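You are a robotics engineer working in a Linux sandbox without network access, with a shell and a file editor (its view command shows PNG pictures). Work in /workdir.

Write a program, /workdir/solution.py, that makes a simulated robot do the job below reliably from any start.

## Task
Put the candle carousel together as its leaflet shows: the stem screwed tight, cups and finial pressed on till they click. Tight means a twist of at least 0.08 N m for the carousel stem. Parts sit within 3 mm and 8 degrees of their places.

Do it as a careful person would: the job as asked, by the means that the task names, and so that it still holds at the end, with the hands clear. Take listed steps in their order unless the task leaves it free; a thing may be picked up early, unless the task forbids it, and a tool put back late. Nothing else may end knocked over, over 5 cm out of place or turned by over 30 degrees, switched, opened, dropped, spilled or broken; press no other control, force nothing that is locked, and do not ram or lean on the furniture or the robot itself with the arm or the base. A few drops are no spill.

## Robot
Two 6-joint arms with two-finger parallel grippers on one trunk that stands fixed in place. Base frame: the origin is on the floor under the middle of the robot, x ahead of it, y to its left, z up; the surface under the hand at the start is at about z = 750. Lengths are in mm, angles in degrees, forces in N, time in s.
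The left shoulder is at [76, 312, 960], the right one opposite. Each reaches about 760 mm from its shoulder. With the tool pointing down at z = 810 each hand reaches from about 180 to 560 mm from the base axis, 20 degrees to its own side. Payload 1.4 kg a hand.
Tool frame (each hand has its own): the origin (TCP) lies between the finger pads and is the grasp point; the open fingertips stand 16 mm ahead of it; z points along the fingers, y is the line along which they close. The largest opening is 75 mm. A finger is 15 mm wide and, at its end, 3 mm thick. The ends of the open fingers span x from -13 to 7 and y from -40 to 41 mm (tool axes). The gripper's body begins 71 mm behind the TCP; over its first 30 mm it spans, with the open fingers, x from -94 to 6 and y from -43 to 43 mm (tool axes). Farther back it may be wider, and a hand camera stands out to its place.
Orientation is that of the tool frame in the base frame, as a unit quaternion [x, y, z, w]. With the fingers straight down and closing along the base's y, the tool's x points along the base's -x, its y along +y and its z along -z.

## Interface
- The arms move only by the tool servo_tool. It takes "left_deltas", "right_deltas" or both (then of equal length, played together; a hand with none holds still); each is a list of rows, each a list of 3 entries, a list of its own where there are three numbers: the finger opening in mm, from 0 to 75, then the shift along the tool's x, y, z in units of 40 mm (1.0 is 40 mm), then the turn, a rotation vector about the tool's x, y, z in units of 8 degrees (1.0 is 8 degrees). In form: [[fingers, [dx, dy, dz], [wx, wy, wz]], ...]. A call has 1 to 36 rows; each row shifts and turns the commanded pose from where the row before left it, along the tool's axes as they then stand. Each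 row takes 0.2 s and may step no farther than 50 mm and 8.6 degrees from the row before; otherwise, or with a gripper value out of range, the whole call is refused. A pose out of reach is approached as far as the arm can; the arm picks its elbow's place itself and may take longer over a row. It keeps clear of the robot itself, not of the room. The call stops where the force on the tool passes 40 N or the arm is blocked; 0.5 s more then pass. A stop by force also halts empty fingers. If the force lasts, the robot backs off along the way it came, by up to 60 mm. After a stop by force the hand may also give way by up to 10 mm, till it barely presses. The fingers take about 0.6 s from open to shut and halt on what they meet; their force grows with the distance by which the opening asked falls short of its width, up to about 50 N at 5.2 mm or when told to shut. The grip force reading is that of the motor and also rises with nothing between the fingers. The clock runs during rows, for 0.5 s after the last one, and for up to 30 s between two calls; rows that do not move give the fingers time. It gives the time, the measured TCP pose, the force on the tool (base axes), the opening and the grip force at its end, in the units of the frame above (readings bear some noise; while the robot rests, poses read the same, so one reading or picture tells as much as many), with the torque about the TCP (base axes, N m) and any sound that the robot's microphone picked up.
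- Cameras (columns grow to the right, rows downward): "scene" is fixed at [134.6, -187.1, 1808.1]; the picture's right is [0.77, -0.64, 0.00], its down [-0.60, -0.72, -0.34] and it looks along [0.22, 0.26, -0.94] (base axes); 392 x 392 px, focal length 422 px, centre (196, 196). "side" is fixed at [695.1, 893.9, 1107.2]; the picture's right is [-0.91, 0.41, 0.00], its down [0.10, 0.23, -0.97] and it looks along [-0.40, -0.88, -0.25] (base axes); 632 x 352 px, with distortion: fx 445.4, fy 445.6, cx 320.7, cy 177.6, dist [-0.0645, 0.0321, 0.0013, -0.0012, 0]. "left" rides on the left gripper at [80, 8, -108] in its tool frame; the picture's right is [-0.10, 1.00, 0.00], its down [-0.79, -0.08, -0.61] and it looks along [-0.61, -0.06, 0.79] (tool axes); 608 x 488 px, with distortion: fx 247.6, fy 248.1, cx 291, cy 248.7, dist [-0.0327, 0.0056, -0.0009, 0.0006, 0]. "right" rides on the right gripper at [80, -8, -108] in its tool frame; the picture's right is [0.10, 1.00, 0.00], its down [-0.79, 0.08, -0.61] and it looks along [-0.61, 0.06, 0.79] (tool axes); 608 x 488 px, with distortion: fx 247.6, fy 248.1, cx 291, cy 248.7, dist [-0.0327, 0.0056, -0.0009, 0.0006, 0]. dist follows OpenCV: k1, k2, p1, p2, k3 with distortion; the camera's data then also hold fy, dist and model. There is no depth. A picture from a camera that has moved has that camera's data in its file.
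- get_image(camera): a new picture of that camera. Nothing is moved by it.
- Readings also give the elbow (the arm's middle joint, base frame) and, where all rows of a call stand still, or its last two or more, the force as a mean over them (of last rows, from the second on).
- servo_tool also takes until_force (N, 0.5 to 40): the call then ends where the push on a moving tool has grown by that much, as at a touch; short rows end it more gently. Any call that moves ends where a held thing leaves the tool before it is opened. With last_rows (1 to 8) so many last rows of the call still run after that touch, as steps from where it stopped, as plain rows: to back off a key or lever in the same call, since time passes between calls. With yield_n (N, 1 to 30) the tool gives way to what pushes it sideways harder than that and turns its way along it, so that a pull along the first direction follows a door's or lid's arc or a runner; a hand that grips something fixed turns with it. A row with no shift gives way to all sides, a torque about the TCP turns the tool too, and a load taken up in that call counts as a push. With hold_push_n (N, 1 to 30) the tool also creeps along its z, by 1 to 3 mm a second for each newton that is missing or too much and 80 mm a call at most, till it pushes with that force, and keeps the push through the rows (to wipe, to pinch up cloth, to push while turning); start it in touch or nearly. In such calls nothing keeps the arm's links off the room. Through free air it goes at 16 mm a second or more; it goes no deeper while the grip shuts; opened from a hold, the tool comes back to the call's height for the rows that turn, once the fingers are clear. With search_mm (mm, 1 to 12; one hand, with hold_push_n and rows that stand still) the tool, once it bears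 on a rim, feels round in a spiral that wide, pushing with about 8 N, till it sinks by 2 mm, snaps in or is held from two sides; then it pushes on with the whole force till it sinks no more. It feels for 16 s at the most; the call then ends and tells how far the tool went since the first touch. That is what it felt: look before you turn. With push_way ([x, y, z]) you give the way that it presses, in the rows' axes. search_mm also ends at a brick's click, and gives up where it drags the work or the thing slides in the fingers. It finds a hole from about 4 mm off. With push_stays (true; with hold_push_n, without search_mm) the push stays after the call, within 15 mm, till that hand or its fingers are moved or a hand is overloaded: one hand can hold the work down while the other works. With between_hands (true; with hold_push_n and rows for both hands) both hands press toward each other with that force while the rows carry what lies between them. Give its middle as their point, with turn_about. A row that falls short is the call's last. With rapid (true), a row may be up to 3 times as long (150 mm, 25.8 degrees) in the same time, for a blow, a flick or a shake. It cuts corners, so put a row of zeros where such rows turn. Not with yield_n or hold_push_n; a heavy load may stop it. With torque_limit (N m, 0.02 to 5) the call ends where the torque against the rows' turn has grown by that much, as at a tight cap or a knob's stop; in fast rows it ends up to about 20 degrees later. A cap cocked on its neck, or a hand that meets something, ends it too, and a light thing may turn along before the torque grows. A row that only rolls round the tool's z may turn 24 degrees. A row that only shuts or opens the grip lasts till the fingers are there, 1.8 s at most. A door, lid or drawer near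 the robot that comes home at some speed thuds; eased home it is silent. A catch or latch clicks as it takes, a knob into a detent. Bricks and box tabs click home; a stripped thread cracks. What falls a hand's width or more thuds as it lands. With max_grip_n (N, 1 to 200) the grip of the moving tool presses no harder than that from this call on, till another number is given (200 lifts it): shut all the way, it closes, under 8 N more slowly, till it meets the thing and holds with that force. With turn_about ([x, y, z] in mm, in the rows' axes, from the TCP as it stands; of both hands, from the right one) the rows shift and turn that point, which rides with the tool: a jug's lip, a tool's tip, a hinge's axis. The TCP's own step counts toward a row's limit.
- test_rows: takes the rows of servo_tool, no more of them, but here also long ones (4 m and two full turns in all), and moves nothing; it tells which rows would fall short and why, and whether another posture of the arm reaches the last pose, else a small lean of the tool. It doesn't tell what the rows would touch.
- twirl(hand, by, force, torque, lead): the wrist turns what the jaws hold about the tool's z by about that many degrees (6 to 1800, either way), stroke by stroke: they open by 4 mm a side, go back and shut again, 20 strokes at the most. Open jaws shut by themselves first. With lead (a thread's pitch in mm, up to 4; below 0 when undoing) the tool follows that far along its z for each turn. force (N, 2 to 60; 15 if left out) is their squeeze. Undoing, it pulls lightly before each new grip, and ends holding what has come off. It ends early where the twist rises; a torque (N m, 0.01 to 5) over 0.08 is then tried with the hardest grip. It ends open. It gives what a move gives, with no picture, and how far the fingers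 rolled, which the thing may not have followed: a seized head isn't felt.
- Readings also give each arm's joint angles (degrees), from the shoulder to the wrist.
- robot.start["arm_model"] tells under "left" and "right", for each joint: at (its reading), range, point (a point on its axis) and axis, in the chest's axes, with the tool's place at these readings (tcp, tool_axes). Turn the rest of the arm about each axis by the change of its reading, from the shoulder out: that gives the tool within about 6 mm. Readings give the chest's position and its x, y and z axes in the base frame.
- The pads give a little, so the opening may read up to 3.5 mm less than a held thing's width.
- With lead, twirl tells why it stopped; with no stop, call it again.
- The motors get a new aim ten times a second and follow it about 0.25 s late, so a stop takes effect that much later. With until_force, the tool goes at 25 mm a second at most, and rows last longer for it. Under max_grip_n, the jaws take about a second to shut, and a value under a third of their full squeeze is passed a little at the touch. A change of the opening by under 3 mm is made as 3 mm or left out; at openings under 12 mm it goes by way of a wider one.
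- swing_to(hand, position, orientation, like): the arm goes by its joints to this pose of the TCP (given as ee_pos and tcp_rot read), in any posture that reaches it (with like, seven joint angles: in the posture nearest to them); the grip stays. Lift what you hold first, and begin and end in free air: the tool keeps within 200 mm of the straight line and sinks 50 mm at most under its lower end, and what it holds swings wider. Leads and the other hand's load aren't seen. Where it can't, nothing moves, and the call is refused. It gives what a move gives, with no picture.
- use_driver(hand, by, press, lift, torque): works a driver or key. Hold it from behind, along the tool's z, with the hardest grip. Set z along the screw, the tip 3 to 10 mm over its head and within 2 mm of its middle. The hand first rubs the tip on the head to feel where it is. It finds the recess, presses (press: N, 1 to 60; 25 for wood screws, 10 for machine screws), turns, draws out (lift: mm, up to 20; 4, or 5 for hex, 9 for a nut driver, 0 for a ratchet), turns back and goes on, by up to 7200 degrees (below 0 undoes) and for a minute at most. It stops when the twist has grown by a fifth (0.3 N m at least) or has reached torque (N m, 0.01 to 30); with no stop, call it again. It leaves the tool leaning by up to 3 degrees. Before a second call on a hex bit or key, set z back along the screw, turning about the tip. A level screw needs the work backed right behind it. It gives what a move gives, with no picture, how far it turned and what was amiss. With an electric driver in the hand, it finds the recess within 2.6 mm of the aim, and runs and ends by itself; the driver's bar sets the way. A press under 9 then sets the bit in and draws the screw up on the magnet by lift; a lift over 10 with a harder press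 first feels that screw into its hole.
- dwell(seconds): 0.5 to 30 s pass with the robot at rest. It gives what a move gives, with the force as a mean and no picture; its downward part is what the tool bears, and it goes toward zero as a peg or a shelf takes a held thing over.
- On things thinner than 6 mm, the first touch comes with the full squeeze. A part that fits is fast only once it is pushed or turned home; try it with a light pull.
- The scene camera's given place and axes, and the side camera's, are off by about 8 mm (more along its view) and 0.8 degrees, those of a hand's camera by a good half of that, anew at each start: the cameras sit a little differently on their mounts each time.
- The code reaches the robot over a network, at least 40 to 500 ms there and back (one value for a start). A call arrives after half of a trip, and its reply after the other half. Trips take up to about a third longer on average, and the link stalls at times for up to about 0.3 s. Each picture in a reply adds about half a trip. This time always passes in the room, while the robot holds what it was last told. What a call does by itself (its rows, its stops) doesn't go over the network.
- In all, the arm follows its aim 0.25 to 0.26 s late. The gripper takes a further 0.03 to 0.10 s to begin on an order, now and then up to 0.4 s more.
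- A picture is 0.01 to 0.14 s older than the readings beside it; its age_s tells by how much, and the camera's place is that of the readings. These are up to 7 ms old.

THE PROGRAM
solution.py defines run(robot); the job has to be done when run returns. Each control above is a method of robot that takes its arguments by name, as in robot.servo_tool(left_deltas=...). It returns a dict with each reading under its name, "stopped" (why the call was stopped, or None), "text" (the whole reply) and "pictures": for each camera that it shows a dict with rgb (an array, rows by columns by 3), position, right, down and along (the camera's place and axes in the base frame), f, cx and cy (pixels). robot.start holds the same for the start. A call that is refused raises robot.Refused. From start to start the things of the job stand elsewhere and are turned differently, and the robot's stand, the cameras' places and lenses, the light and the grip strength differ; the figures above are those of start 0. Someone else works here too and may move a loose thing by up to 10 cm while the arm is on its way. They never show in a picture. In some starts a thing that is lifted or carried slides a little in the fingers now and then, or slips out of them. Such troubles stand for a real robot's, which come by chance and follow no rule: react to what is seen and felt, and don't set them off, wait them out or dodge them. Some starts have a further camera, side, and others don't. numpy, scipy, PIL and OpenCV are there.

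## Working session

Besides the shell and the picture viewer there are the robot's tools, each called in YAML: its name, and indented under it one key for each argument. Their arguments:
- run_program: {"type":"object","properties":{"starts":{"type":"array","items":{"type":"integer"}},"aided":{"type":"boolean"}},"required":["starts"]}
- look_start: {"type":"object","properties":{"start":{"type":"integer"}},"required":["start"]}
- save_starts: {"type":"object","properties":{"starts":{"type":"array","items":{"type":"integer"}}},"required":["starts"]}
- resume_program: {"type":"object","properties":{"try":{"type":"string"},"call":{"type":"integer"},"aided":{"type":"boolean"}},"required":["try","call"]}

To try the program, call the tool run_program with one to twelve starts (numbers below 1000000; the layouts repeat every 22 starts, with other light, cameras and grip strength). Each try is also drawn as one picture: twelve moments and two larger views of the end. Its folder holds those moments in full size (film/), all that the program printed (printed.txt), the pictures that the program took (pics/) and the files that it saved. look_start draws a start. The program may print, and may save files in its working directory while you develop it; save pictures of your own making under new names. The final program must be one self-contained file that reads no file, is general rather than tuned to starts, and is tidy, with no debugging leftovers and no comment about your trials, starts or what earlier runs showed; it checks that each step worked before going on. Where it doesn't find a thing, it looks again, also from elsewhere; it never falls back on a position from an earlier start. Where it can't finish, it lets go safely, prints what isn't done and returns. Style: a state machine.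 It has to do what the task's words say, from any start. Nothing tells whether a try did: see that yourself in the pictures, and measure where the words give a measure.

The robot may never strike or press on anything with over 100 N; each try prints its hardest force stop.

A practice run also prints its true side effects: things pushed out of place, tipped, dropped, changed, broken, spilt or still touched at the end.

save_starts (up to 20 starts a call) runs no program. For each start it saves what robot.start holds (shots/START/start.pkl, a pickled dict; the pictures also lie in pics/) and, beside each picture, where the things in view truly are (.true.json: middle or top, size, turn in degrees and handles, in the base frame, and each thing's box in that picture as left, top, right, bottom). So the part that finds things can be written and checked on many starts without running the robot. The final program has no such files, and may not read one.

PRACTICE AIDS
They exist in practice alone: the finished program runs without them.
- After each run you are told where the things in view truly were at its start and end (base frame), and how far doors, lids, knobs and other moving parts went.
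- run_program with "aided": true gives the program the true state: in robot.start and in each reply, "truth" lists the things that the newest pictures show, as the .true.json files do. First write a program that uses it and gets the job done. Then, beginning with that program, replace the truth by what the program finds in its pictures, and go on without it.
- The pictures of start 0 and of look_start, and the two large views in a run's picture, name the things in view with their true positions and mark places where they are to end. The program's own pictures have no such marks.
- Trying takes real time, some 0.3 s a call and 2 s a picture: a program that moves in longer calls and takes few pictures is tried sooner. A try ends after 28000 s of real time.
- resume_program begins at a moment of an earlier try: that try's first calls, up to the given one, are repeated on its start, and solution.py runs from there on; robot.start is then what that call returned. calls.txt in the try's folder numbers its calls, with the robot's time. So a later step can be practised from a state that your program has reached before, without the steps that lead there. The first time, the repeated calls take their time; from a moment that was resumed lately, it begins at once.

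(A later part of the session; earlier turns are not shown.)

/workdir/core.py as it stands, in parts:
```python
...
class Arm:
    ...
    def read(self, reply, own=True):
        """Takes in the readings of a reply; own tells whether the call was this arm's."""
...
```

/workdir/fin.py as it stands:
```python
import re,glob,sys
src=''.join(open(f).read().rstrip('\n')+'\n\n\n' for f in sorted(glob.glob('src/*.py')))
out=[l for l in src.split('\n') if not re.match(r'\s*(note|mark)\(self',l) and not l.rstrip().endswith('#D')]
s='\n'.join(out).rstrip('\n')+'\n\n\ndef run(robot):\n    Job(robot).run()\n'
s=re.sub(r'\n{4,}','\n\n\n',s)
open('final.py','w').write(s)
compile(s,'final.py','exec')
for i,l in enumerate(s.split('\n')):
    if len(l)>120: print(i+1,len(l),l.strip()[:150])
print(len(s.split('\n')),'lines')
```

```bash
cd /workdir; cat src/d_arm.py
```

```text
# ---------------------------------------------------------------- the arms

class Trouble(Exception):
    """A step did not go as planned."""


class Blocked(Trouble):
    """The arm has stayed far behind its command."""


class Astray(Trouble):
    """The plinth is not where it was."""


class Chain:
    """The six joints of an arm: a turret, three pitch joints, a wrist yaw and a roll."""

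    def __init__(self, model, chest):
        self.real = real = [i for i, axis in enumerate(model['axis']) if length(axis) > 0.5]
        self.rest, self.range = np.array(model['at'])[real], np.array(model['range'])[real]
        self.origins, self.axes = np.array(model['point'])[real] + chest, unit(np.array(model['axis'])[real])
        self.tool = pose(np.array(model['tcp']) + chest, turn(rotvec(np.array(model['tool_axes']).T)))
        square = self.rest + np.array([0, 0, 0, 0, 90 - self.rest[4], 0])
        self.tool, self.origins, self.axes = self.links(square)
        self.rest = square
        self.plane = np.c_[unit(np.cross(self.axes[1], Z)), Z]
        wrist = self.origins[5] + self.axes[5] * ((self.origins[4] - self.origins[5]) @ self.axes[5])
        self.wrist = apply(inverse(self.tool), wrist)
        self.wrist_axes = np.c_[self.axes[1], self.axes[4], np.cross(self.axes[1], self.axes[4])]
        self.bones = np.diff(np.vstack([self.origins[:4], wrist]), axis=0) @ self.plane @ [1, 1j]

    def links(self, joints):
        """The tool's pose, and a point and the direction of each joint's axis."""
        moved, origins, axes = np.eye(4), [], []
        for origin, axis, angle in zip(self.origins, self.axes, joints - self.rest):
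            origins.append(apply(moved, origin))
            axes.append(moved[:3, :3] @ axis)
            about = turn(axis * angle)
            moved = moved @ pose(origin - about @ origin, about)
        return moved @ self.tool, np.array(origins), np.array(axes)

    def forward(self, joints):
        return self.links(joints)[0]

    def refine(self, joints, tool):
        """The joint angles that agree best with rounded readings of both the joints and the tool."""
        at, origins, axes = self.links(joints)
        rates = np.c_[np.radians(np.cross(axes, at[:3, 3] - origins)), axes]
        return joints + np.linalg.solve(rates @ rates.T + np.eye(6), rates @ twist_between(at, tool))

    def load(self, joints):
        """The lever of the hand's weight about each joint, in units of 100 mm."""
        tool, origins, axes = self.links(joints)
        return (np.cross(apply(tool, [-40, 0, -120]) - origins, -Z) * axes).sum(axis=1) / 100

    def solve(self, goals):
        """The joint angles for poses of the tool, elbow up; nan where one is too far."""
        axes = goals[..., :3, :3]
        wrist = axes @ self.wrist + goals[..., :3, 3] - self.origins[0]
        turret = np.arctan2(wrist[..., 1], wrist[..., 0]) - np.radians(bearing(self.plane[:, 0]))
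        back = Rotation.from_rotvec(-turret[..., None] * Z).as_matrix()
        m = self.wrist_axes.T @ back @ axes @ self.tool[:3, :3].T @ self.wrist_axes
        pitch, yaw = np.arctan2(-m[..., 1, 2], m[..., 2, 2]), np.arcsin(np.clip(m[..., 0, 2], -1, 1))
        roll = np.arctan2(-m[..., 0, 1], m[..., 0, 0]) * np.sign(self.wrist_axes[:, 2] @ self.axes[5])
        shoulder, upper, fore, cuff = self.bones
        span = (back @ wrist[..., None])[..., 0] @ self.plane @ [1, 1j] - shoulder - cuff * np.exp(-1j * pitch)
        cosine = (abs(span) ** 2 + abs(upper) ** 2 - abs(fore) ** 2) / (2 * abs(span) * abs(upper))
        raised = span / abs(span) * abs(upper) * np.exp(1j * np.arccos(np.clip(cosine, -1, 1)))
        lift, bend = np.angle(upper / raised), np.angle(fore / (span - raised))
        turns = np.stack([turret * self.axes[0, 2], lift, bend - lift, pitch - bend, yaw, roll], axis=-1)
        middle = self.range.mean(axis=1)
        joints = (self.rest + np.degrees(turns) - middle + 180) % 360 - 180 + middle
        return np.where(np.abs(cosine)[..., None] < 1, joints, np.nan)

    def margin(self, joints):
        """Degrees left before the nearest joint limit or the stretched elbow."""
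        elbow = joints[..., 2] - self.rest[2] + np.degrees(np.angle(self.bones[1] / self.bones[2]))
        limits = np.minimum(joints - self.range[:, 0], self.range[:, 1] - joints).min(axis=-1)
        return np.nan_to_num(np.minimum(limits, (elbow - 14) / 2), nan=-99)

    def limb(self, joints):
        """Points along the middle of the arm, from the wrist to the shoulder."""
        origins = self.links(joints)[1]
        return np.vstack([np.linspace(origins[4], origins[3], 3), np.linspace(origins[3], origins[2], 8)[1:],
                          np.linspace(origins[2], origins[1], 6)[1:-1]])


class Errors:
    """How an arm's readings differ from the truth: joint offsets, sag and the camera's mount."""

    MEAN = np.r_[np.zeros(6), 0, 0.12, 0, 0.3, 0.1, 0, np.zeros(6)]
    SPREAD = np.r_[1.0, 1.2, 1.2, 1.6, 1.6, 1.6, 0.01, 0.12, 0.15, 0.3, 0.2, 0.01, 4, 3, 4, 0.35, 0.35, 0.35]
    PLAY = np.array([0.19, 0, 0, 0, 0.09, 0.09])

    def __init__(self, chain, mount):
        self.chain, self.mount, self.values = chain, mount, self.MEAN.copy()

    def bend(self, joints, values):
        return values[:6] + values[6:12] * self.chain.load(joints)

    def tool(self, joints, values=None):
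        return self.chain.forward(joints + self.bend(joints, self.values if values is None else values))

    def camera(self, joints, values=None):
        return self.tool(joints, values) @ nudged(self.mount, (self.values if values is None else values)[12:])

    def joints(self, tool):
        """The joint readings at which the tool truly has this pose."""
        true = self.chain.solve(tool)
        return true if np.isnan(true).any() else true - self.bend(true - self.values[:6], self.values)


class Drag:
    """Learns how far each joint's command has to lead it, against friction and against weight."""

    MEAN = np.array([[0.4, 0, 0], [1.2, 0, -0.05], [1.1, 0, -0.1], [0.95, 0, -1.2], [0.75, 0, -0.8], [0.75, 0, 0]])
    SPREAD = np.array([[0.1, 0.05, 0], [0.3, 0.3, 0.1], [0.3, 0.3, 0.1],
                       [0.25, 0.2, 0.6], [0.2, 0.1, 0.6], [0.2, 0.1, 0]])

    def __init__(self, chain):
        self.chain, self.values = chain, self.MEAN.copy()
        self.covers = [np.diag(spread ** 2) for spread in self.SPREAD]

    def terms(self, joints, way):
        return np.c_[way * np.ones(6), np.ones(6), self.chain.load(joints)]

    def lead(self, joints, way):
        return (self.terms(joints, way) * self.values).sum(axis=1)

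    def learn(self, joints, way, misses):
        misses, terms = np.clip(misses, -0.6, 0.6), self.terms(joints, way)
        for j in np.flatnonzero(np.abs(way) > 0.99):
            cover = self.covers[j] + np.diag((self.MEAN[j, 0] * np.array([0.04, 0.06, 0])) ** 2)
            gain = cover @ terms[j] / (terms[j] @ cover @ terms[j] + (0.2 * self.MEAN[j, 0]) ** 2)
            self.values[j] += gain * misses[j]
            self.covers[j] = cover - np.outer(gain, terms[j] @ cover)


def pose_of_camera(picture):
    axes = np.array([picture['right'], picture['down'], picture['along']]).T
    return pose(picture['position'], turn(rotvec(axes)))


class Arm:
    """Moves one hand in true coordinates, and makes up for the friction and give of its joints."""

    STIFFNESS = np.array([1.4, 1.4, 1.4, 0.175, 0.175, 0.175])

    def __init__(self, robot, side):
        self.robot, self.side, self.partner = robot, side, None
        self.opening, self.weight, self.moves, self.clicked = 75.0, 0.0, 0, False
        self.chain = Chain(robot.start['arm_model'][side], np.array(robot.start['chest position']))
        self.sign = np.sign(self.chain.origins[0, 1])
        self.links = np.array(robot.start[side + '_joint angles'])[self.chain.real]
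        self.read(robot.start)
        self.command, self.aimed, self.drag = self.measured, self.joints, Drag(self.chain)
        self.kick, self.lens, self.laden = np.full((6, 2), 1.5), robot.start['pictures'][side], None
        self.errors = Errors(self.chain, inverse(self.measured) @ pose_of_camera(robot.start['pictures'][side]))

    def read(self, reply, own=True):
        """Takes in the readings of a reply; own tells whether the call was this arm's."""
        self.reply, self.width = reply, reply[self.side + '_width']
        measured = pose(reply[self.side + '_ee_pos'], Rotation.from_quat(reply[self.side + '_tcp_rot']).as_matrix())
        self.joints = self.chain.refine(np.array(reply[self.side + '_joint angles'])[self.chain.real], measured)
        self.measured = self.chain.forward(self.joints)
        self.links = np.clip(self.links, self.joints - Errors.PLAY, self.joints + Errors.PLAY)
        self.clicked |= own and any(sound in str(reply.get('heard')) for sound in ('snap', 'click'))
        if own and 'commanded pose is now the measured' in reply['text']:
            self.command, self.aimed = self.measured, self.joints
        return reply

    @property
    def tool(self):
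        return self.errors.tool(self.links)

    @property
    def camera(self):
        return self.errors.camera(self.links)

    @property
    def hand(self):
        return hand_at(self.side, round(self.width))

    @property
    def body(self):
        """The hand, with the part that it carries."""
        return self.laden or self.hand

    def load(self, held, kind):
        """Counts a part, at its pose in the tool frame, as part of the hand."""
        self.laden = Hand(self.side, self.width, apply(held, kind.points))

    def raised(self, joints, height, folded=0):
        """The posture drawn in toward the shoulder by a share, then lifted by it to a height."""
        joints = joints + folded * np.r_[0, np.array([0, 100, 50]) - joints[1:4], 0, 0]
        while self.chain.forward(joints)[2, 3] < height and joints[1] > -60:
            joints = joints - np.eye(6)[1]
        return joints

    def over(self, tool, height):
        """The pose from which the shoulder alone lowers the tool by a height to the given one."""
        joints = self.errors.joints(tool)
        return self.errors.tool(joints + np.eye(6)[1] * height / self.rates(ORIGIN, joints)[1, 2])

    def look(self):
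        """A new view of the hand's camera."""
        picture = self.robot.get_image(camera=self.side)['pictures'][self.side]
        view = View(picture, self.camera, [(arm.hand, arm.tool) for arm in (self, self.partner)])
        view.arm, view.links = self, self.links
        return view

    def regain(self):
        """Makes the present pose the commanded one: rows are relative, and their small errors add up."""
        here, joints, self.moves = self.measured, self.joints, 0
        try:
            self.read(self.robot.swing_to(hand=self.side, position=list(here[:3, 3]),
                                          orientation=list(Rotation.from_matrix(here[:3, :3]).as_quat())))
        except self.robot.Refused:
            return
        self.command, self.aimed = here, joints

    def aim(self, aims, pause=1, **options):
        """Leads the command through these joint angles, in rows that are short enough."""
        path = [self.aimed]
        for goal in np.clip(aims, self.chain.range[:, 0] + 0.7, self.chain.range[:, 1] - 0.7):
            start = path[-1]
            change = twist_between(self.chain.forward(start), self.chain.forward(goal))
            count = int(max(length(change[:3]) / 44, length(change[3:]) / 7.8) + 1)
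            path += [start + (goal - start) * (i + 1) / count for i in range(count)]
        path = path[1:] + path[-1:] * pause
        for first in range(0, len(path), 36):
            rows = []
            for joints in path[first:first + 36]:
                goal = self.chain.forward(joints)
                step = inverse(self.command) @ goal
                rows.append([self.opening, list(step[:3, 3] / 40), list(rotvec(step[:3, :3]) / 8)])
                self.command, self.aimed = goal, joints
            reply = self.read(self.robot.servo_tool(**{self.side + '_deltas': rows}, **options))
            self.partner.read(reply, own=False)
            self.moves += 1
            if 'out of reach' in reply['text']:
                self.regain()
                raise Trouble('the ' + self.side + ' arm fell short')
            if reply['stopped']:
                raise (Blocked if 'blocked' in reply['stopped'] else Trouble)(reply['stopped'])
        return self.reply

    def steer(self, waypoints, stride=30, free=True, **options):
        """Leads the joints through waypoints against their friction, and lets them rest at the end."""
        if np.isnan(waypoints).any():
            raise Trouble('out of reach')
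        if free and self.moves > 20 and np.abs(waypoints[-1] - self.links).max() > 10:
            self.regain()
        path, last = [], self.links
        for joints in waypoints:
            shift = length(self.chain.forward(joints)[:3, 3] - self.chain.forward(last)[:3, 3])
            count = int(max(shift / stride, np.abs(joints - last).max() / 5) + 1)
            path += [last + (joints - last) * (i + 1) / count for i in range(count)]
            last = joints
        aims, last, slack, way = [], self.links, self.joints - self.links, np.zeros(6)
        for joints in path:
            share = np.clip((joints - last) / 0.03, -1, 1)
            way, slack = way * (1 - np.abs(share)) + share, slack * (1 - np.abs(share)) + share * Errors.PLAY
            aims.append(joints + slack + self.lead(joints, way))
            last = joints
        reply = self.aim(aims + aims[-1:] * 3 + [last + slack + self.lead(last, 0)], **options)
        if free:
            self.drag.learn(self.joints, way, aims[-1] - self.joints - self.lead(self.joints, way))
        return reply

    def line(self, start, goal, step=20):
        """Joint angles along the straight way between two true poses."""
        change = twist_between(start, goal)
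        count = int(max(length(change[:3]) / step, length(change[3:]) / 5) + 1)
        return [self.errors.joints(nudged(start, change * (i + 1) / count)) for i in range(count)]

    def slide(self, goal, step=20, **options):
        """Moves the tool straight to a pose."""
        return self.steer(self.line(self.tool, goal, step), **options)

    def rates(self, point, joints=None):
        """How far a point of the tool frame moves for one degree of each joint."""
        tool, origins, axes = self.chain.links(self.links if joints is None else joints)
        return np.radians(np.cross(axes, apply(tool, point) - origins))

    def strain(self, point, force, joints=None):
        """How far each joint's command has to lead for a point of the tool frame to exert force."""
        return np.degrees(self.rates(point, joints)) @ force / 1000 / self.STIFFNESS

    def lead(self, joints, way):
        return self.drag.lead(joints, way) + self.strain(np.zeros(3), Z * self.weight, joints)

    def relax(self, pause=2, **options):
        """Lets each joint's command rest where the joint stands."""
        return self.aim([self.joints + self.lead(self.joints, 0)], pause, **options)

    def step(self, changes, **options):
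        """Turns some joints by small angles, {joint: degrees}, and leaves the others as they are."""
        return self.steer([self.links + [changes.get(j, 0) for j in range(6)]], stride=4, **options)

    def tap(self, changes):
        """Like step, but by a short pulse, which moves a sticking joint in finer steps."""
        before, rest = self.links, self.joints + self.lead(self.joints, 0)
        angles = np.array([changes.get(j, 0) for j in range(6)])
        way, sides = np.sign(angles), (np.arange(6), (angles > 0).astype(int))
        slack = np.abs(self.links + way * Errors.PLAY - self.joints)
        pulse = self.drag.values[:, 0] * self.kick[sides] + 2.5 * (np.abs(angles) + slack)
        most = 38 / np.maximum(np.linalg.norm(self.rates(ORIGIN), axis=1), 1)
        pulses = [pulse] if (np.abs(way) * pulse < most).all() else [np.minimum(0.7 * pulse, most)] * 2
        self.aim([rest + way * each for each in pulses] + [rest], pause=0)
        gain = np.abs(way) * np.clip(1.5 * way * (angles - self.links + before), -0.4, 0.25)
        self.kick[sides] = np.clip(self.kick[sides] + gain, 0.8, [2.4, 2.4, 2.4, 3.5, 3.5, 3.5])

    def trim(self, point, goal, tolerance=0.5, tries=14):
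        """Turns the wrist till the shoulder alone would lower a point of the tool frame onto goal."""
        errors = []
        while True:
            rates, miss = self.rates(point), goal - apply(self.tool, point)
            level = lambda v: (v - rates[1] * v[2] / rates[1, 2])[:2]
            wrist = np.array([level(rates[3]), level(rates[4])])
            errors.append(length(level(miss)))
            barred = len(errors) > 4 and errors[-1] > max(errors[-5] - 0.3, 2)
            if errors[-1] < tolerance or len(errors) > tries or barred:
                return errors[-1]
            need = np.linalg.solve(wrist @ wrist.T + 0.1 * np.eye(2), wrist @ level(miss))
            changes = {joint: angle for joint, angle, rate in zip((3, 4), need, wrist)
                       if abs(angle) * length(rate) > 0.6 * tolerance}
            (self.step if np.abs(need).max() > 0.7 else self.tap)(changes)

    def lower(self, point, by, **options):
        """Lowers a point of the tool frame by the shoulder alone."""
        return self.step({1: -by / self.rates(point)[1, 2]}, **options)

    def settle(self, point, goal, tolerance=1.0):
        """Brings a point of the tool frame down onto goal from a little above it."""
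        self.trim(point, goal, tolerance)
        for _ in range(8):
            above = apply(self.tool, point)[2] - goal[2]
            if above > 9:
                self.lower(point, above - 4)
            elif abs(above) > tolerance:
                self.tap({1: -np.clip(above, -3, 3) / self.rates(point)[1, 2]})
            elif self.trim(point, goal, tolerance, 0) > tolerance:
                self.trim(point, goal, tolerance, 4)
            else:
                break
        return length(apply(self.tool, point) - goal)

    def pressing(self, point, force):
        """The command under which a point of the tool frame exerts a force."""
        lead = self.strain(point, force)
        return lead + self.joints + self.lead(self.joints, np.clip(lead / self.drag.values[:, 0], -1, 1) * np.eye(6)[1])

    def push(self, point, down, rub=0.0, aside=ORIGIN, then=None):
        """Presses down while a sideways force of `rub` circles twice; the force is eased to `then` at the end."""
        full = self.pressing(point, aside - down * Z)
        circles = [full + self.strain(point, rub * min(angle / 480, 1) * heading(angle))
                   for angle in range(120, 840, 60) if rub]
        easing = [] if then is None else [full, *np.linspace(full, self.pressing(point, -then * Z), 5)]
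        with contextlib.suppress(Blocked):
            self.aim([*np.linspace(self.aimed, full, 3)[1:], *circles, full, *easing], pause=2)

    def grip(self, opening, **options):
        self.opening = float(opening)
        return self.relax(**options)
```

```bash
cd /workdir; cat src/g_plan.py; cat harness.py aid.py x11.py x16.py x14.py
```

```text
# ---------------------------------------------------------------- planning

Move = collections.namedtuple('Move', 'cost arm hold pick place')


class Site:
    """A pose at which a part is taken up or put down.

    The hand comes from `rise` over it and turns through `sweep` there; `press` weighs a tilted push.
    """

    def __init__(self, at, rise=38, sweep=0, press=0, aimed=False):
        self.pose, self.rise, self.sweep, self.press, self.aimed = at, rise, sweep, press, aimed


def spun(at, centre, angle, rise=0):
    """Poses turned about the upright through centre, and raised."""
    about = turn(Z * angle)
    return pose(centre - about @ centre + Z * rise, about) @ at


def effort(arm, tools):
    """The cost of each pose of the tool for the joints; inf if it is out of reach."""
    joints = arm.chain.solve(tools) - arm.errors.values[:6]
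    margin = arm.chain.margin(joints)
    cost = 12 * np.exp(-np.maximum(margin - 3, 0) / 4) + 3 * np.nan_to_num((joints[..., 4] - 90) / 55) ** 4
    return np.where((margin > 3) & (tools[..., 2, 2] < -0.3), cost, np.inf)


class Router:
    """Finds the arm, the hold and the postures that bring one part to its seat, in several moves if need be."""

    RELAY = 18

    def __init__(self, scene, arms, thing):
        self.scene, self.arms, self.thing, self.obstacles = scene, arms, thing, scene.obstacles(without=thing)
        self.stances, self.stance, self.stages, self.onward = map(
            functools.cache, (self.stances, self.stance, self.stages, self.onward))

    def stances(self, arm, hold, site):
        """The tool's poses for this hold at a site, with their cost for the joints, cheapest first."""
        tools, centre = hold.tools(site.pose), site.pose[:3, 3]
        lowest = tools[:, 2, :3] @ hand_at(arm.side, hold.opening).points[::4].T + tools[:, 2, 3:]
        tools = tools[lowest.min(axis=1) > TABLE_Z - Scene.GRAZE - self.scene.slack]
        if not len(tools):
            return []
        cost = np.max([effort(arm, spun(tools, centre, -angle, rise))
                       for angle, rise in {(0, 0), (0, site.rise), (site.sweep / 2, 0), (site.sweep, 0)}], axis=0)
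        cost += (tools[:, 2, 1] / 0.2) ** 2 + site.press * (1 - tools[:, 2, 2] ** 2)
        if site.aimed:
            eye = apply(inverse(hold.held), arm.errors.mount[:3, 3])
            cost += 5 * ramp(angle_between(eye, Z), 35, 15)
        return [(cost[i], tools[i]) for i in np.argsort(cost) if np.isfinite(cost[i])]

    def risk(self, arm, hand, tool, site):
        """The cost of the hand's nearness to things while it comes to a site and works there."""
        gap, stops = np.inf, {(0, 0), (0, site.rise / 2), (0, site.rise + 15), (site.sweep / 2, 0), (site.sweep, 0)}
        for angle, rise in sorted(stops):
            gap = min(gap, self.scene.clearance(hand, spun(tool, site.pose[:3, 3], -angle, rise), self.obstacles))
            if gap < 0.5:
                return np.inf
        gap = min(gap, self.scene.clearance(hand, tool, self.obstacles, arm.chain.limb(arm.chain.solve(tool))))
        sight = np.linspace(apply(tool, arm.errors.mount[:3, 3]), site.pose[:3, 3] + site.rise / 2 * Z, 12)[:-3]
        blind = cdist(sight, self.obstacles[:, :3]).min() < 10
        return 25 * np.exp(-gap / 3) + 3 * np.exp(-gap / 10) + 6 * blind if gap >= 0.5 else np.inf

    def stance(self, arm, hold, site):
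        """The cheapest stance, all told, as (cost, tool)."""
        hand, best = hand_at(arm.side, hold.opening), (np.inf, None)
        for cost, tool in self.stances(arm, hold, site):
            if cost >= best[0]:
                break
            cost += self.risk(arm, hand, tool, site)
            if cost < best[0]:
                best = cost, tool
        return best

    def move(self, source, goal, holds, bound=90):
        """The cheapest way for one hand to take the part at one site and put it down at another, or None."""
        options, best = [], None
        for arm, hold in itertools.product(self.arms, holds):
            picks = self.stances(arm, hold, source)
            places = picks and self.stances(arm, hold, goal)
            if places:
                options.append((hold.cost + picks[0][0] + places[0][0], places[0][0], arm, hold))
        for least, placing, arm, hold in sorted(options, key=lambda option: option[0]):
            if least >= bound:
                break
            taking, pick = self.stance(arm, hold, source)
            if hold.cost + taking + placing < bound:
                placing, place = self.stance(arm, hold, goal)
                if hold.cost + taking + placing < bound:
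                    bound = hold.cost + taking + placing
                    best = Move(bound, arm, hold, pick, place)
        return best

    def stages(self, tilt, rise=0):
        """Free places on the table, between the arms, where the part can be put down at one of its rests."""
        spots = [spot for spot in box((320, 290, 350), (60, -60, 150, -150), [TABLE_Z])
                 if self.scene.above_ground(ring(spot, 45, [1])).min() > 0.9
                 and cdist([spot[:2]], self.obstacles[:, :2]).min() > 60]
        poses = [self.thing.kind.resting(spot, TABLE_Z + rise, tilt, direction)
                 for spot in spots[:2 if tilt else 4] for direction in (range(0, 360, 45) if tilt else [0])]
        return [Site(at, 20) for at in poses if self.scene.ground(at[:3, 3], 20) == TABLE_Z]

    def onward(self, stage, goal):
        """The cost of going on from a place on the table, by way of standing upright if that is better."""
        holds = self.thing.kind.holds
        direct = self.move(stage, goal, holds)
        cost = direct.cost if direct else np.inf
        for upright in self.stages(0)[:2] * int(stage.pose[2, 2] < 0.99):
            rest = self.RELAY + self.onward(upright, goal)
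            move = cost - rest > 8 and self.move(stage, upright, holds, min(cost - rest, 90))
            cost = move.cost + rest if move else cost
        return cost

    def route(self, goal, bound):
        """The first move toward the goal, where it ends, and the cost of all; None if there is no way."""
        kind, source, best = self.thing.kind, Site(self.thing.pose), None
        move = self.move(source, goal, kind.holds, min(bound, 90))
        if move:
            best, bound = (move, goal, move.cost), move.cost
        ways = [(kind.holds, tilt, self.RELAY * (1.5 if tilt else 1)) for tilt in kind.rests]
        ways += [(self.thing.pinches, tilt, self.RELAY * 2) for tilt in kind.rests[1:]]
        for holds, tilt, toll in ways:
            for stage in self.stages(tilt):
                first = bound - toll > 20 and self.move(source, stage, holds, min(bound - toll - 10, 90))
                cost = toll + first.cost + min(self.onward(stage, goal), 120) if first else np.inf
                if cost < bound:
                    best, bound = (first, stage, cost), cost
        return best


class Planner:
    """Finds places to look from, and ways for the arms that touch nothing."""

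    def __init__(self, scene):
        self.scene = scene

    def vantage(self, arm, points, taste, partner_postures=(), without=None):
        """The way to a pose from which the arm's camera sees the points; taste rates lines of sight."""
        target, mount = points.mean(axis=0), arm.errors.mount
        yaws = bearing(target - arm.chain.origins[0]) + np.arange(-90, 91, 15)
        axes = np.array([tool_axes(yaw, tilt) for yaw in yaws for tilt in range(-20, 71, 10)])
        spots = box((0, 35, 70), (-110, -55, 0, 55, 110), range(60, 261, 40))
        tools = np.tile(np.eye(4), (len(axes), len(spots), 1, 1))
        tools[..., :3, :3], tools[..., :3, 3] = axes[:, None], target - np.einsum('aij,sj->asi', axes, spots)
        tools = tools.reshape(-1, 4, 4)
        cameras = tools @ mount
        sights = target - cameras[:, :3, 3]
        aside = 1 - (unit(sights) * cameras[:, :3, 2]).sum(axis=1)
        cost = effort(arm, tools) / 3 + np.linalg.norm(sights, axis=1) / 40 + 6 * aside + taste(unit(sights))
        cost[self.scene.above_ground(tools[:, :3, 3]) < 50] = np.inf
        partner, hand = arm.partner, hand_at(arm.side, 75)
        obstacles = self.scene.obstacles(arms=[(partner, joints) for joints in partner_postures or [partner.links]])
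        screens = [(partner.body, partner.errors.tool(joints)) for joints in partner_postures[:1] or [partner.links]]
        shapes, queue, tried = self.scene.shapes(without), [(cost[i], False, i) for i in np.argsort(cost)[:3000]], []
        while queue and np.isfinite(queue[0][0]) and len(tried) < 8:
            total, rated, i = heapq.heappop(queue)
            if not rated:
                if self.scene.clearance(hand, tools[i], obstacles, arm.chain.limb(arm.chain.solve(tools[i]))) > 18:
                    view = Sight(arm.lens, cameras[i], [(hand, tools[i])] + screens)
                    hidden = 1 - (view.shows(points, 6) & view.reaches(points, shapes)).mean()
                    heapq.heappush(queue, (total + 12 * hidden, True, i))
            elif all(length(tools[i, :3, 3] - place) > 50 for place in tried):
                way = self.way(arm, tools[i], -4)
                if way is not None:
                    return way
                tried.append(tools[i, :3, 3])
        return None

    def way(self, arm, goal, least=-12):
        """Joint waypoints to a pose of the tool, over everything that stands between; None if there is none."""
        start, end = arm.links, arm.errors.joints(goal)
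        if arm.chain.margin(end) < 1:
            return None
        obstacles = self.scene.obstacles(arms=[(arm.partner, arm.partner.links)])
        ways = [[end]]
        for folded, height in itertools.product((0, 0.5, 1), range(830, 1080, 35)):
            ways.append([arm.raised(start, height), arm.raised(start, height, folded),
                         arm.raised(end, height, folded), arm.raised(end, height), end])
        best = least, None
        for waypoints in ways:
            spare = self.spare(arm, [start] + waypoints, obstacles, best[0])
            if spare >= 0:
                return waypoints
            if spare > best[0]:
                best = spare, waypoints
        return best[1]

    def spare(self, arm, waypoints, obstacles, bound):
        """By how much a way keeps more than the wanted distance, which is least near its ends."""
        path = np.vstack([np.linspace(p, q, int(np.abs(q - p).max() / 2.5) + 2)[1:]
                          for p, q in zip(waypoints[:-1], waypoints[1:])])
        gap = lambda joints, tool: self.scene.clearance(arm.body, tool, obstacles, arm.chain.limb(joints))
        ends = [(tool[:3, 3], gap(joints, tool)) for joints in (waypoints[0], waypoints[-1])
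                for tool in [arm.errors.tool(joints)]]
        spare = np.inf
        for joints in path[np.argsort(np.arange(len(path)) % 4, kind='stable')]:
            tool = arm.errors.tool(joints)
            wanted = min(22, *(own - 2 + 0.1 * length(tool[:3, 3] - place) for place, own in ends))
            spare = min(spare, gap(joints, tool) - wanted)
            if spare <= bound:
                break
        return spare


import pickle,traceback,sys,time
np.set_printoptions(precision=2,suppress=True,linewidth=220)
LOG=[]
class Spy:
    def __init__(s,robot): s.r=robot; s.start=robot.start; s.Refused=robot.Refused; s.n=0; s.k=0; s.truth=robot.start.get('truth')
    def __getattr__(s,name):
        f=getattr(s.r,name)
        def call(**kw):
            r=f(**kw); s.n+=1
            if r.get('truth'): s.truth=r['truth']
            CALLS.append((s.n,name,kw,{k:v for k,v in r.items() if k!='pictures'}))
            if name=='get_image': r['pictures'][kw['camera']]['k']=s.k; s.k+=1
            return r
        return call
CALLS=[]
def head(r): return ' | '.join(l for l in r['text'].split('\n') if not l.startswith(('left joints','right joints','left_','right_','chest','t:')))
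def run(robot):
    out=sys.stdout; sys.stdout=open('out.txt','w',buffering=1)
    try: experiment(Spy(robot))
    except Exception: traceback.print_exc(file=sys.stdout); print('CRASH',file=out)
    finally:
        pickle.dump(LOG,open('log.pkl','wb')); pickle.dump((None,CALLS),open('calls.pkl','wb')); sys.stdout=out
KIND={'carousel candle':CANDLES,'carousel stem':STEMS,'candle cup':CUPS,'wooden fir tree':TREES,'vane wheel':WHEELS,'finial':FINIALS}
def desc(m):
    if m is None: return 'NONE'
    f=lambda T:'%d/%d'%(bearing(T[:3,2]) if abs(T[2,2])<.999 else 0,angle_between(T[:3,2],-Z))
    return '%s c%.0f l%d a%d %s>%s'%(m.arm.side[0],m.cost,angle_between(m.hold.held[:3,2],-Z)*np.sign(m.hold.held[0,2]),m.hold.point[2],f(m.pick),f(m.place))
def vlog(views): return [({k:w for k,w in v.picture.items() if k!='rgb'},v.camera,[(h.side,h.width,m) for h,m in v.hands]) for v in views]
def note(job,*a,views=None,part=None,survey=None):
    r=job.robot; tr=''
    if survey is not None: LOG.append(dict(views=vlog(survey),plinth=job.scene.plinth,truth=r.start.get('truth'),marks=dict(job.calibration.marks),sheet=job.scene.sheet,loose=[(t.kind.name,t.pose) for t in job.scene.loose]))
    if views is not None:
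        K=[k for k in KIND.values() if k.name==a[1]][0] if a[0]=='check' else job.thing.kind
        LOG.append((r.n,a[0],vlog(views),K.name,part,job.scene.plinth,[(t.kind.name,t.pose) for t in job.scene.fitted]))
        T=[t for t in r.truth or [] if KIND.get(t['name']) is K]; P=[t for t in r.truth or [] if 'plinth' in t['name']]
        if T:
            t=min(T,key=lambda t:length(t['centre']-apply(part,K.middle))); tr='T %s %d %d'%([int(c) for c in t['centre']],t['yaw'],t['tilt'])
        if P: tr+=' P %s %d'%([int(c) for c in P[0]['centre'][:2]],P[0]['yaw'])
    print(r.n,*a,tr)
class Saver(pickle.Pickler):
    def persistent_id(s,o):
        if isinstance(o,Spy): return 'robot'
        if isinstance(o,type) and o.__module__==Job.__module__: return ('class',o.__name__)
        if isinstance(o,Kind): return o.name
        if isinstance(o,Step): return LEAFLET.index(o)
        if isinstance(o,np.ndarray) and o.size>100000: return 'big'
        if isinstance(o,Hand): return ('hand',o.side,o.width)
def mark(job,state):
    import io
    if state in ('choose','carry','search','recover','watch','review','press'):
        f=io.BytesIO(); Saver(f).dump({**job.__dict__,'views':[]}); LOG.append(dict(n=job.robot.n,state=state,job=f.getvalue()))
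    if state not in ('turn','regrip','enter','aim'): print(job.robot.n,'>',state,'cpu %d'%time.process_time())
    if STOP(job,state): raise SystemExit
def revive(blob,robot):
    import io
    class L(pickle.Unpickler):
        def persistent_load(s,p):
            if p=='robot': return robot
            if p=='big': return np.zeros((488,608,3),np.uint8)
            if isinstance(p,int): return LEAFLET[p]
            if isinstance(p,tuple): return globals()[p[1]] if p[0]=='class' else Hand(p[1],p[2])
            return [k for k in KIND.values() if k.name==p][0]
    job=Job.__new__(Job); job.__dict__=L(io.BytesIO(blob)).load()
    if job.arm.laden is not None: job.arm.laden=Hand(job.arm.side,job.arm.width,apply(job.held,job.thing.kind.points))
    return job
def experiment(robot):
    try: Job(robot).run()
    except SystemExit: pass
    print('end cpu',time.process_time())
STOP=lambda job,state:False
STOP=lambda job,state:job.robot.n>1700
STOP=lambda job,state:job.robot.n>1500 or job.tries['recover']>10
class Deaf(Job):
    def press(self):
        return Job.press(self)
_read=Arm.read
def deaf_read(self,reply,own=True):
    if 'heard' in reply and 'snap' in str(reply['heard']): print('   (snap hidden)'); reply={k:v for k,v in reply.items() if k!='heard'}
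    return _read(self,reply,own)
Arm.read=deaf_read
STOP=lambda job,state:job.robot.n>1700 or job.tries['survey']>1 or job.tries['recover']>20
class Slipper(Job):
    seen=None
    @property
    def mode(self): return int(round(self.robot.start['left_ee_pos'][0]*10))%4
    def slip(self):
        if self.seen is None: self.seen=set()
        if self.step.kind.name not in self.seen:
            self.seen.add(self.step.kind.name); arm=self.arm; laden=arm.laden
            self.let_go(); self.lift(35); arm.grip(0,pause=6); arm.laden=laden
            note(self,'DROP',self.step.kind.name,arm.width)
            raise Trouble('test drop')
    def sink(self):
        self.slip(); return Job.sink(self)
    def press(self):
        self.slip(); return Job.press(self)
    def turn(self):
        if self.mode==0 and (self.turned or 0)>200: note(self,'DROP give up'); return 'give_up'
        return Job.turn(self)
    def enter(self):
        if self.mode==1 and len(self.scene.fitted)==2: note(self,'DROP give up'); return 'give_up'
        return Job.enter(self)
def experiment(robot):
    try: Slipper(robot).run()
    except SystemExit: pass
    print('end cpu',time.process_time())
```

```bash
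cd /workdir; ls runs | tail -30; diff <(sed -n '/^class Job/,$p' final_v1.py) <(python fin.py >/dev/null; sed -n '/^class Job/,$p' final.py); diff <(sed -n '1,/^class Job/p' final_v1.py) <(sed -n '1,/^class Job/p' final.py)
```

```text
040_start111
040_start112
040_start113
040_start114
040_start115
040_start116
040_start117
040_start118
040_start119
040_start120
040_start121
041_start123
041_start124
041_start125
041_start126
041_start127
041_start128
041_start129
041_start130
041_start131
041_start132
041_start133
042_start126
042_start130
043_start130
044_start130
045_start123
045_start128
045_start130
045_start131
104c104,106
<         raise Trouble('the plinth is not seen')
---
>         print('relocate: the plinth is not seen')
>         self.tries['in vain'] += 1
>         return 'recover' if self.tries['in vain'] < 2 else 'give_up'
240c242
<         """Brings the part upright and right over its seat."""
---
>         """Brings the part upright and right over its seat, unless it has stayed on its pin while the hand pulled."""
243a246,248
>             self.stayed = self.step.finish == 'press' and self.tries['entry'] > 0 and self.entered(miss)
>             if self.stayed:
>                 return 'press'
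274c279
<             if arm.clicked or miss[2] < step.entry - 1.8 and length(miss[:2]) < 3.5:
---
>             if arm.clicked or self.entered(miss):
309c314
<         """Presses harder and harder till the part clicks."""
---
>         """Presses harder and harder till the part clicks. A click between two calls isn't heard: a pull tells."""
315,317c320,323
<         if not arm.clicked:
<             raise Trouble('the ' + self.step.kind.name + ' does not click')
<         return 'release'
---
>         if arm.clicked or self.stayed:
>             return 'release'
>         self.tries['entry'] += 1
>         return self.back_off(self.gauge())
1670c1670
<         self.doubted, self.twists, self.misses, self.needed = [], [], [], SURE
---
>         self.doubted, self.twists, self.misses, self.needed, self.stayed = [], [], [], SURE, False
1799c1799
<         if fit.match > SURE:
---
>         if fit.match > SURE and angle_between(fit.pose[:3, 2], Z) < 2:
1847a1848,1851
> 
>     def entered(self, miss):
>         """Whether a part so far from its seat is on its pin or in its socket."""
>         return miss[2] < self.step.entry - 1.8 and length(miss[:2]) < 3.5
```

```bash
cd /workdir; grep -n "finial\|press\|gauge\|hidden" runs/045_start131/out.txt | tail -40 | cut -c1-200; ls runs/045_start131; cat cl.py; cat sm.sh
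```

```text
317:698 gauge m [0.68 0.75 0.67] miss [-0.94  0.87  7.93] lean [-0.14  0.15] own [-1.1  0.7 -1. ] tilt [0.3, 0.3] T [457, -99, 822] 55 1 P [502, -47] -85
319:702 gauge m [0.63 0.76 0.62] miss [0.25 0.26 0.56] lean [-0.41 -0.03] own [-0.4 -0.6 -0.3] tilt [0.2, 0.3] T [459, -100, 815] 55 1 P [502, -47] -85
336:722 gauge m [0.77 0.75 0.77] miss [ 4.11 -9.15 33.63] lean [-2.78  3.16] own [1.7 1.5 2.1] tilt [0.4, 0.2] T [453, -12, 848] 54 3 P [502, -47] -85
338:737 gauge m [0.74 0.77 0.7 ] miss [ 2.09  1.04 15.55] lean [-1.91 -0.12] own [-1.9 -1.3 -0.8] tilt [0.9, 0.2] T [451, -3, 830] 55 1 P [502, -47] -85
339:741 gauge m [0.75 0.77 0.75] miss [ 0.21  2.72 23.16] lean [-1.45 -0.45] own [ 0.2 -1.4  1.5] tilt [0.6, 0.2] T [450, -2, 837] 55 1 P [502, -47] -85
341:749 gauge m [0.72 0.76 0.74] miss [-0.5   0.63  4.63] lean [-0.63 -0.2 ] own [-0.9  0.4 -0.6] tilt [0.6, 0.3] T [449, -4, 820] 55 1 P [502, -47] -85
343:753 gauge m [0.73 0.74 0.71] miss [ 0.99 -0.49 -1.56] lean [-1.16  0.36] own [-0.6  0.3  0.2] tilt [0.5, 0.2] T [450, -4, 815] 55 1 P [502, -47] -85
354:762  sight finial 0.73 [-0.9  1.  -0.6 -0.   0.   0. ] 
361:773 gauge m [0.9  0.67 0.37] miss [-0.39  1.43 49.55] lean [-1.82 -1.21] own [-0.5 -2.1 -1.4] tilt [0.4, 0.5] T [503, -45, 939] -164 2 P [502, -47] -85
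363:783 gauge m [0.82 0.7  0.45] miss [-2.11 -0.55 18.34] lean [0.1  1.33] own [-2.  -0.4 -0.5] tilt [0.7, 0.4] T [501, -48, 909] -165 1 P [502, -47] -85
365:787 gauge m [0.83 0.73 0.38] miss [-0.46  0.06 -0.16] lean [-0.5  -0.06] own [-1.4  1.4 -0.1] tilt [0.4, 0.5] T [503, -47, 891] -165 0 P [502, -47] -85
372:792 choose finial [ 505. -328.  779.] 0 r c29 l-19 a10 -20/19>34/19 seat 29 
375:797  target finial 0.76 [ 0.3 -1.6 -0.  -0.1  0.   0. ] T [507, -325, 781] -90 0 P [502, -47] -85
382:813 gauge m [0.53 0.73 0.51] miss [ 1.11  2.86 29.34] lean [-1.31 -1.36] own [-0.7 -2.4  0.1] tilt [0.2, 0.8] T [504, -45, 947] 155 2 P [502, -47] -85
384:826 gauge m [0.48 0.79 0.52] miss [-1.12 -0.56  0.35] lean [0.68 2.35] own [-0.5  0.1 -0.2] tilt [0.3, 0.8] T [502, -47, 918] 155 2 P [502, -47] -85
385:826 > press cpu 222
386:827 press 13 [-0.65 -0.65  0.62] None None 
387:   (snap hidden)
388:828 press 17 [-0.63 -0.71 -0.47] None None 
389:829 press 21 [-0.49 -0.74 -0.45] None None 
390:830 press 25 [-0.39 -0.94 -0.65] None None 
391:831 press 29 [-0.4  -1.08 -3.53] None None 
392:833 gauge m [0.47 0.76 0.52] miss [-3.75  1.81  1.3 ] lean [ 23.24 -12.95] own [ 0.4 -0.2  0.4] tilt [0.2, 1.1] T [503, -47, 917] 156 3 P [502, -47] -85
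393:837 gauge m [0.48 0.78 0.53] miss [-4.21  1.94  2.37] lean [ 25.17 -13.78] own [-3.1  0.6  3. ] tilt [1.0, 1.5] T [501, -43, 918] 156 4 P [498, -45] -87
412:871 found finial 0.59 [ 373. -317.  758.] 90 
414:871 choose finial [ 373. -317.  758.] 90 r c60 l39 a13 33/50>94/39 seat 60 
417:873  target finial 0.0 [0. 0. 0. 0. 0. 0.] T [320, -334, 929] 0 9 P [344, -334] -116
426:890 found finial 0.61 [ 385. -323.  779.] 0 
428:890 choose finial [ 385. -323.  779.] 0 r c26 l-19 a10 0/19>33/19 seat 26 
431:893  target finial 0.0 [-0.1  0.  -0.  -0.  -0.  -0. ] T [279, -343, 926] 21 6 P [295, -347] -112
435:897 found finial 0.57 [ 255. -482.  758.] 90 
437:897 choose finial [ 255. -482.  758.] 90 r c44 l-59 a13 49/30>13/59 seat 44 
439:900  target finial 0.0 [ 0.2  0.3 -0.   0.  -0.   0.3] T [275, -467, 918] 7 0 P [275, -467] 169
443:908 found finial 0.69 [ 312. -167.  758.] 90 
445:908 choose finial [ 312. -167.  758.] 90 r c55 l59 a13 43/30>93/59 seat 55 
447:910  target finial 0.75 [-0.6 -4.4  1.8 -0.5  0.6 -0.1] T [310, -171, 758] 134 90 P [246, -454] 166
463:give_up: no place to put the finial
465:give_up: no place to put the finial
467:give_up: no place to put the finial
468:Not done: finial
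calls.pkl
calls.txt
film
film.png
log.pkl
out.txt
pics
printed.txt
solution.py
import pickle,sys,glob
C=pickle.load(open(glob.glob('runs/'+sys.argv[1]+'*')[0]+'/calls.pkl','rb'))[1]; a,b=int(sys.argv[2]),int(sys.argv[3])
for n,name,kw,r in C:
    if a<=n<=b:
        h=[k[:-7] for k in kw if k.endswith('_deltas')]; h=h[0] if h else kw.get('hand') or kw.get('camera')
        if name=='get_image': print(n,'image',h); continue
        print(n,h[0],len(kw.get(h+'_deltas',[])),r['t'],r[h+'_ee_pos'],'w',r[h+'_width'],r[h+'_gripper_force'],r[h+'_wrist_force'],r.get('heard') or '',r['stopped'] or '')
for d in runs/$1_*; do echo "== $d $(tail -1 $d/out.txt)"; grep -n '^[a-z_]*: \|^Not\|Traceback\|Error' $d/out.txt | cut -c1-140; grep ' choose [a-z]' $d/out.txt | awk '{printf "%s:%s ",$1,$3}'; echo; done
```

```bash
cd /workdir; python - <<'E'
import glob,re,collections
C=collections.Counter()
for f in sorted(glob.glob('runs/03[5-9]_*/out.txt')+glob.glob('runs/040_*/out.txt')):
    kind=None; last=None
    L=open(f).read().split('\n')
    for i,l in enumerate(L):
        m=re.match(r'\d+ choose ([a-z ]+?) \[',l)
        if m: kind=m.group(1)
        if '> press' in l:
            j=i+1; fs=[]
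            while re.match(r'\d+ press ',L[j]): fs.append(L[j]); j+=1
            fo=int(fs[-1].split()[2]) if fs else 0
            ok='snap' in fs[-1] if fs else True
            C[kind,fo,ok]+=1
            if not ok: print(f,fs)
for k in sorted(C): print(k,C[k])
E
cat runs/041_start130/printed.txt | head -30; grep -n "snap" runs/041_start130/calls.txt | head; head -5 runs/041_start130/calls.txt
```

```text
runs/038_start107/out.txt ['805 press 13 [-0.41 -0.99  1.93] None None ', '806 press 17 [ 0.23 -1.58  2.06] None None ', '807 press 21 [ 1.03 -2.1   2.18] None None ', '808 press 25 [ 0.6  -1.69  2.25] None None ', '809 press 29 [-1.51 -0.05 -0.46] stopped in row 8 (right hand): the arm was blocked; the commanded pose is now the measured one None ']
('cup', 0, True) 8
('cup', 13, True) 18
('cup', 17, True) 132
('cup', 21, True) 2
('cup', 25, True) 1
('finial', 0, True) 3
('finial', 13, True) 11
('finial', 17, True) 16
('finial', 21, True) 2
('finial', 25, True) 1
('finial', 29, False) 1
The stem is tight after 1488 degrees, at a twist of 0.20 N m.
Fitted: stem
Fitted: cup
press: the cup does not click
enter: the way to the seat is barred
aim: the plinth is not where it was
relocate: the plinth is not seen
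carry: stopped in row 17 (right hand): the held thing left the tool; the commanded pose is now the measured one
aim: the plinth is not where it was
relocate: the plinth is not seen
aim: the plinth is not where it was
relocate: the plinth is not seen
carry: stopped in row 27 (left hand): the force on the tool passed its limit at 40 N (the readings are from after the stop); the commanded pose is now the measured one
aim: the plinth is not where it was
relocate: the plinth is not seen
aim: the plinth is not where it was
relocate: the plinth is not seen
aim: the plinth is not where it was
relocate: the plinth is not seen
aim: the plinth is not where it was
relocate: the plinth is not seen
aim: the plinth is not where it was
relocate: the plinth is not seen
aim: the plinth is not where it was
Not done: cup, cup, cup, tree, tree, candle, candle, candle, candle, vane wheel, finial
1 2.4 s servo_tool
2 6.4 s servo_tool
3 10.7 s servo_tool
4 10.9 s get_image
5 15.9 s servo_tool
```

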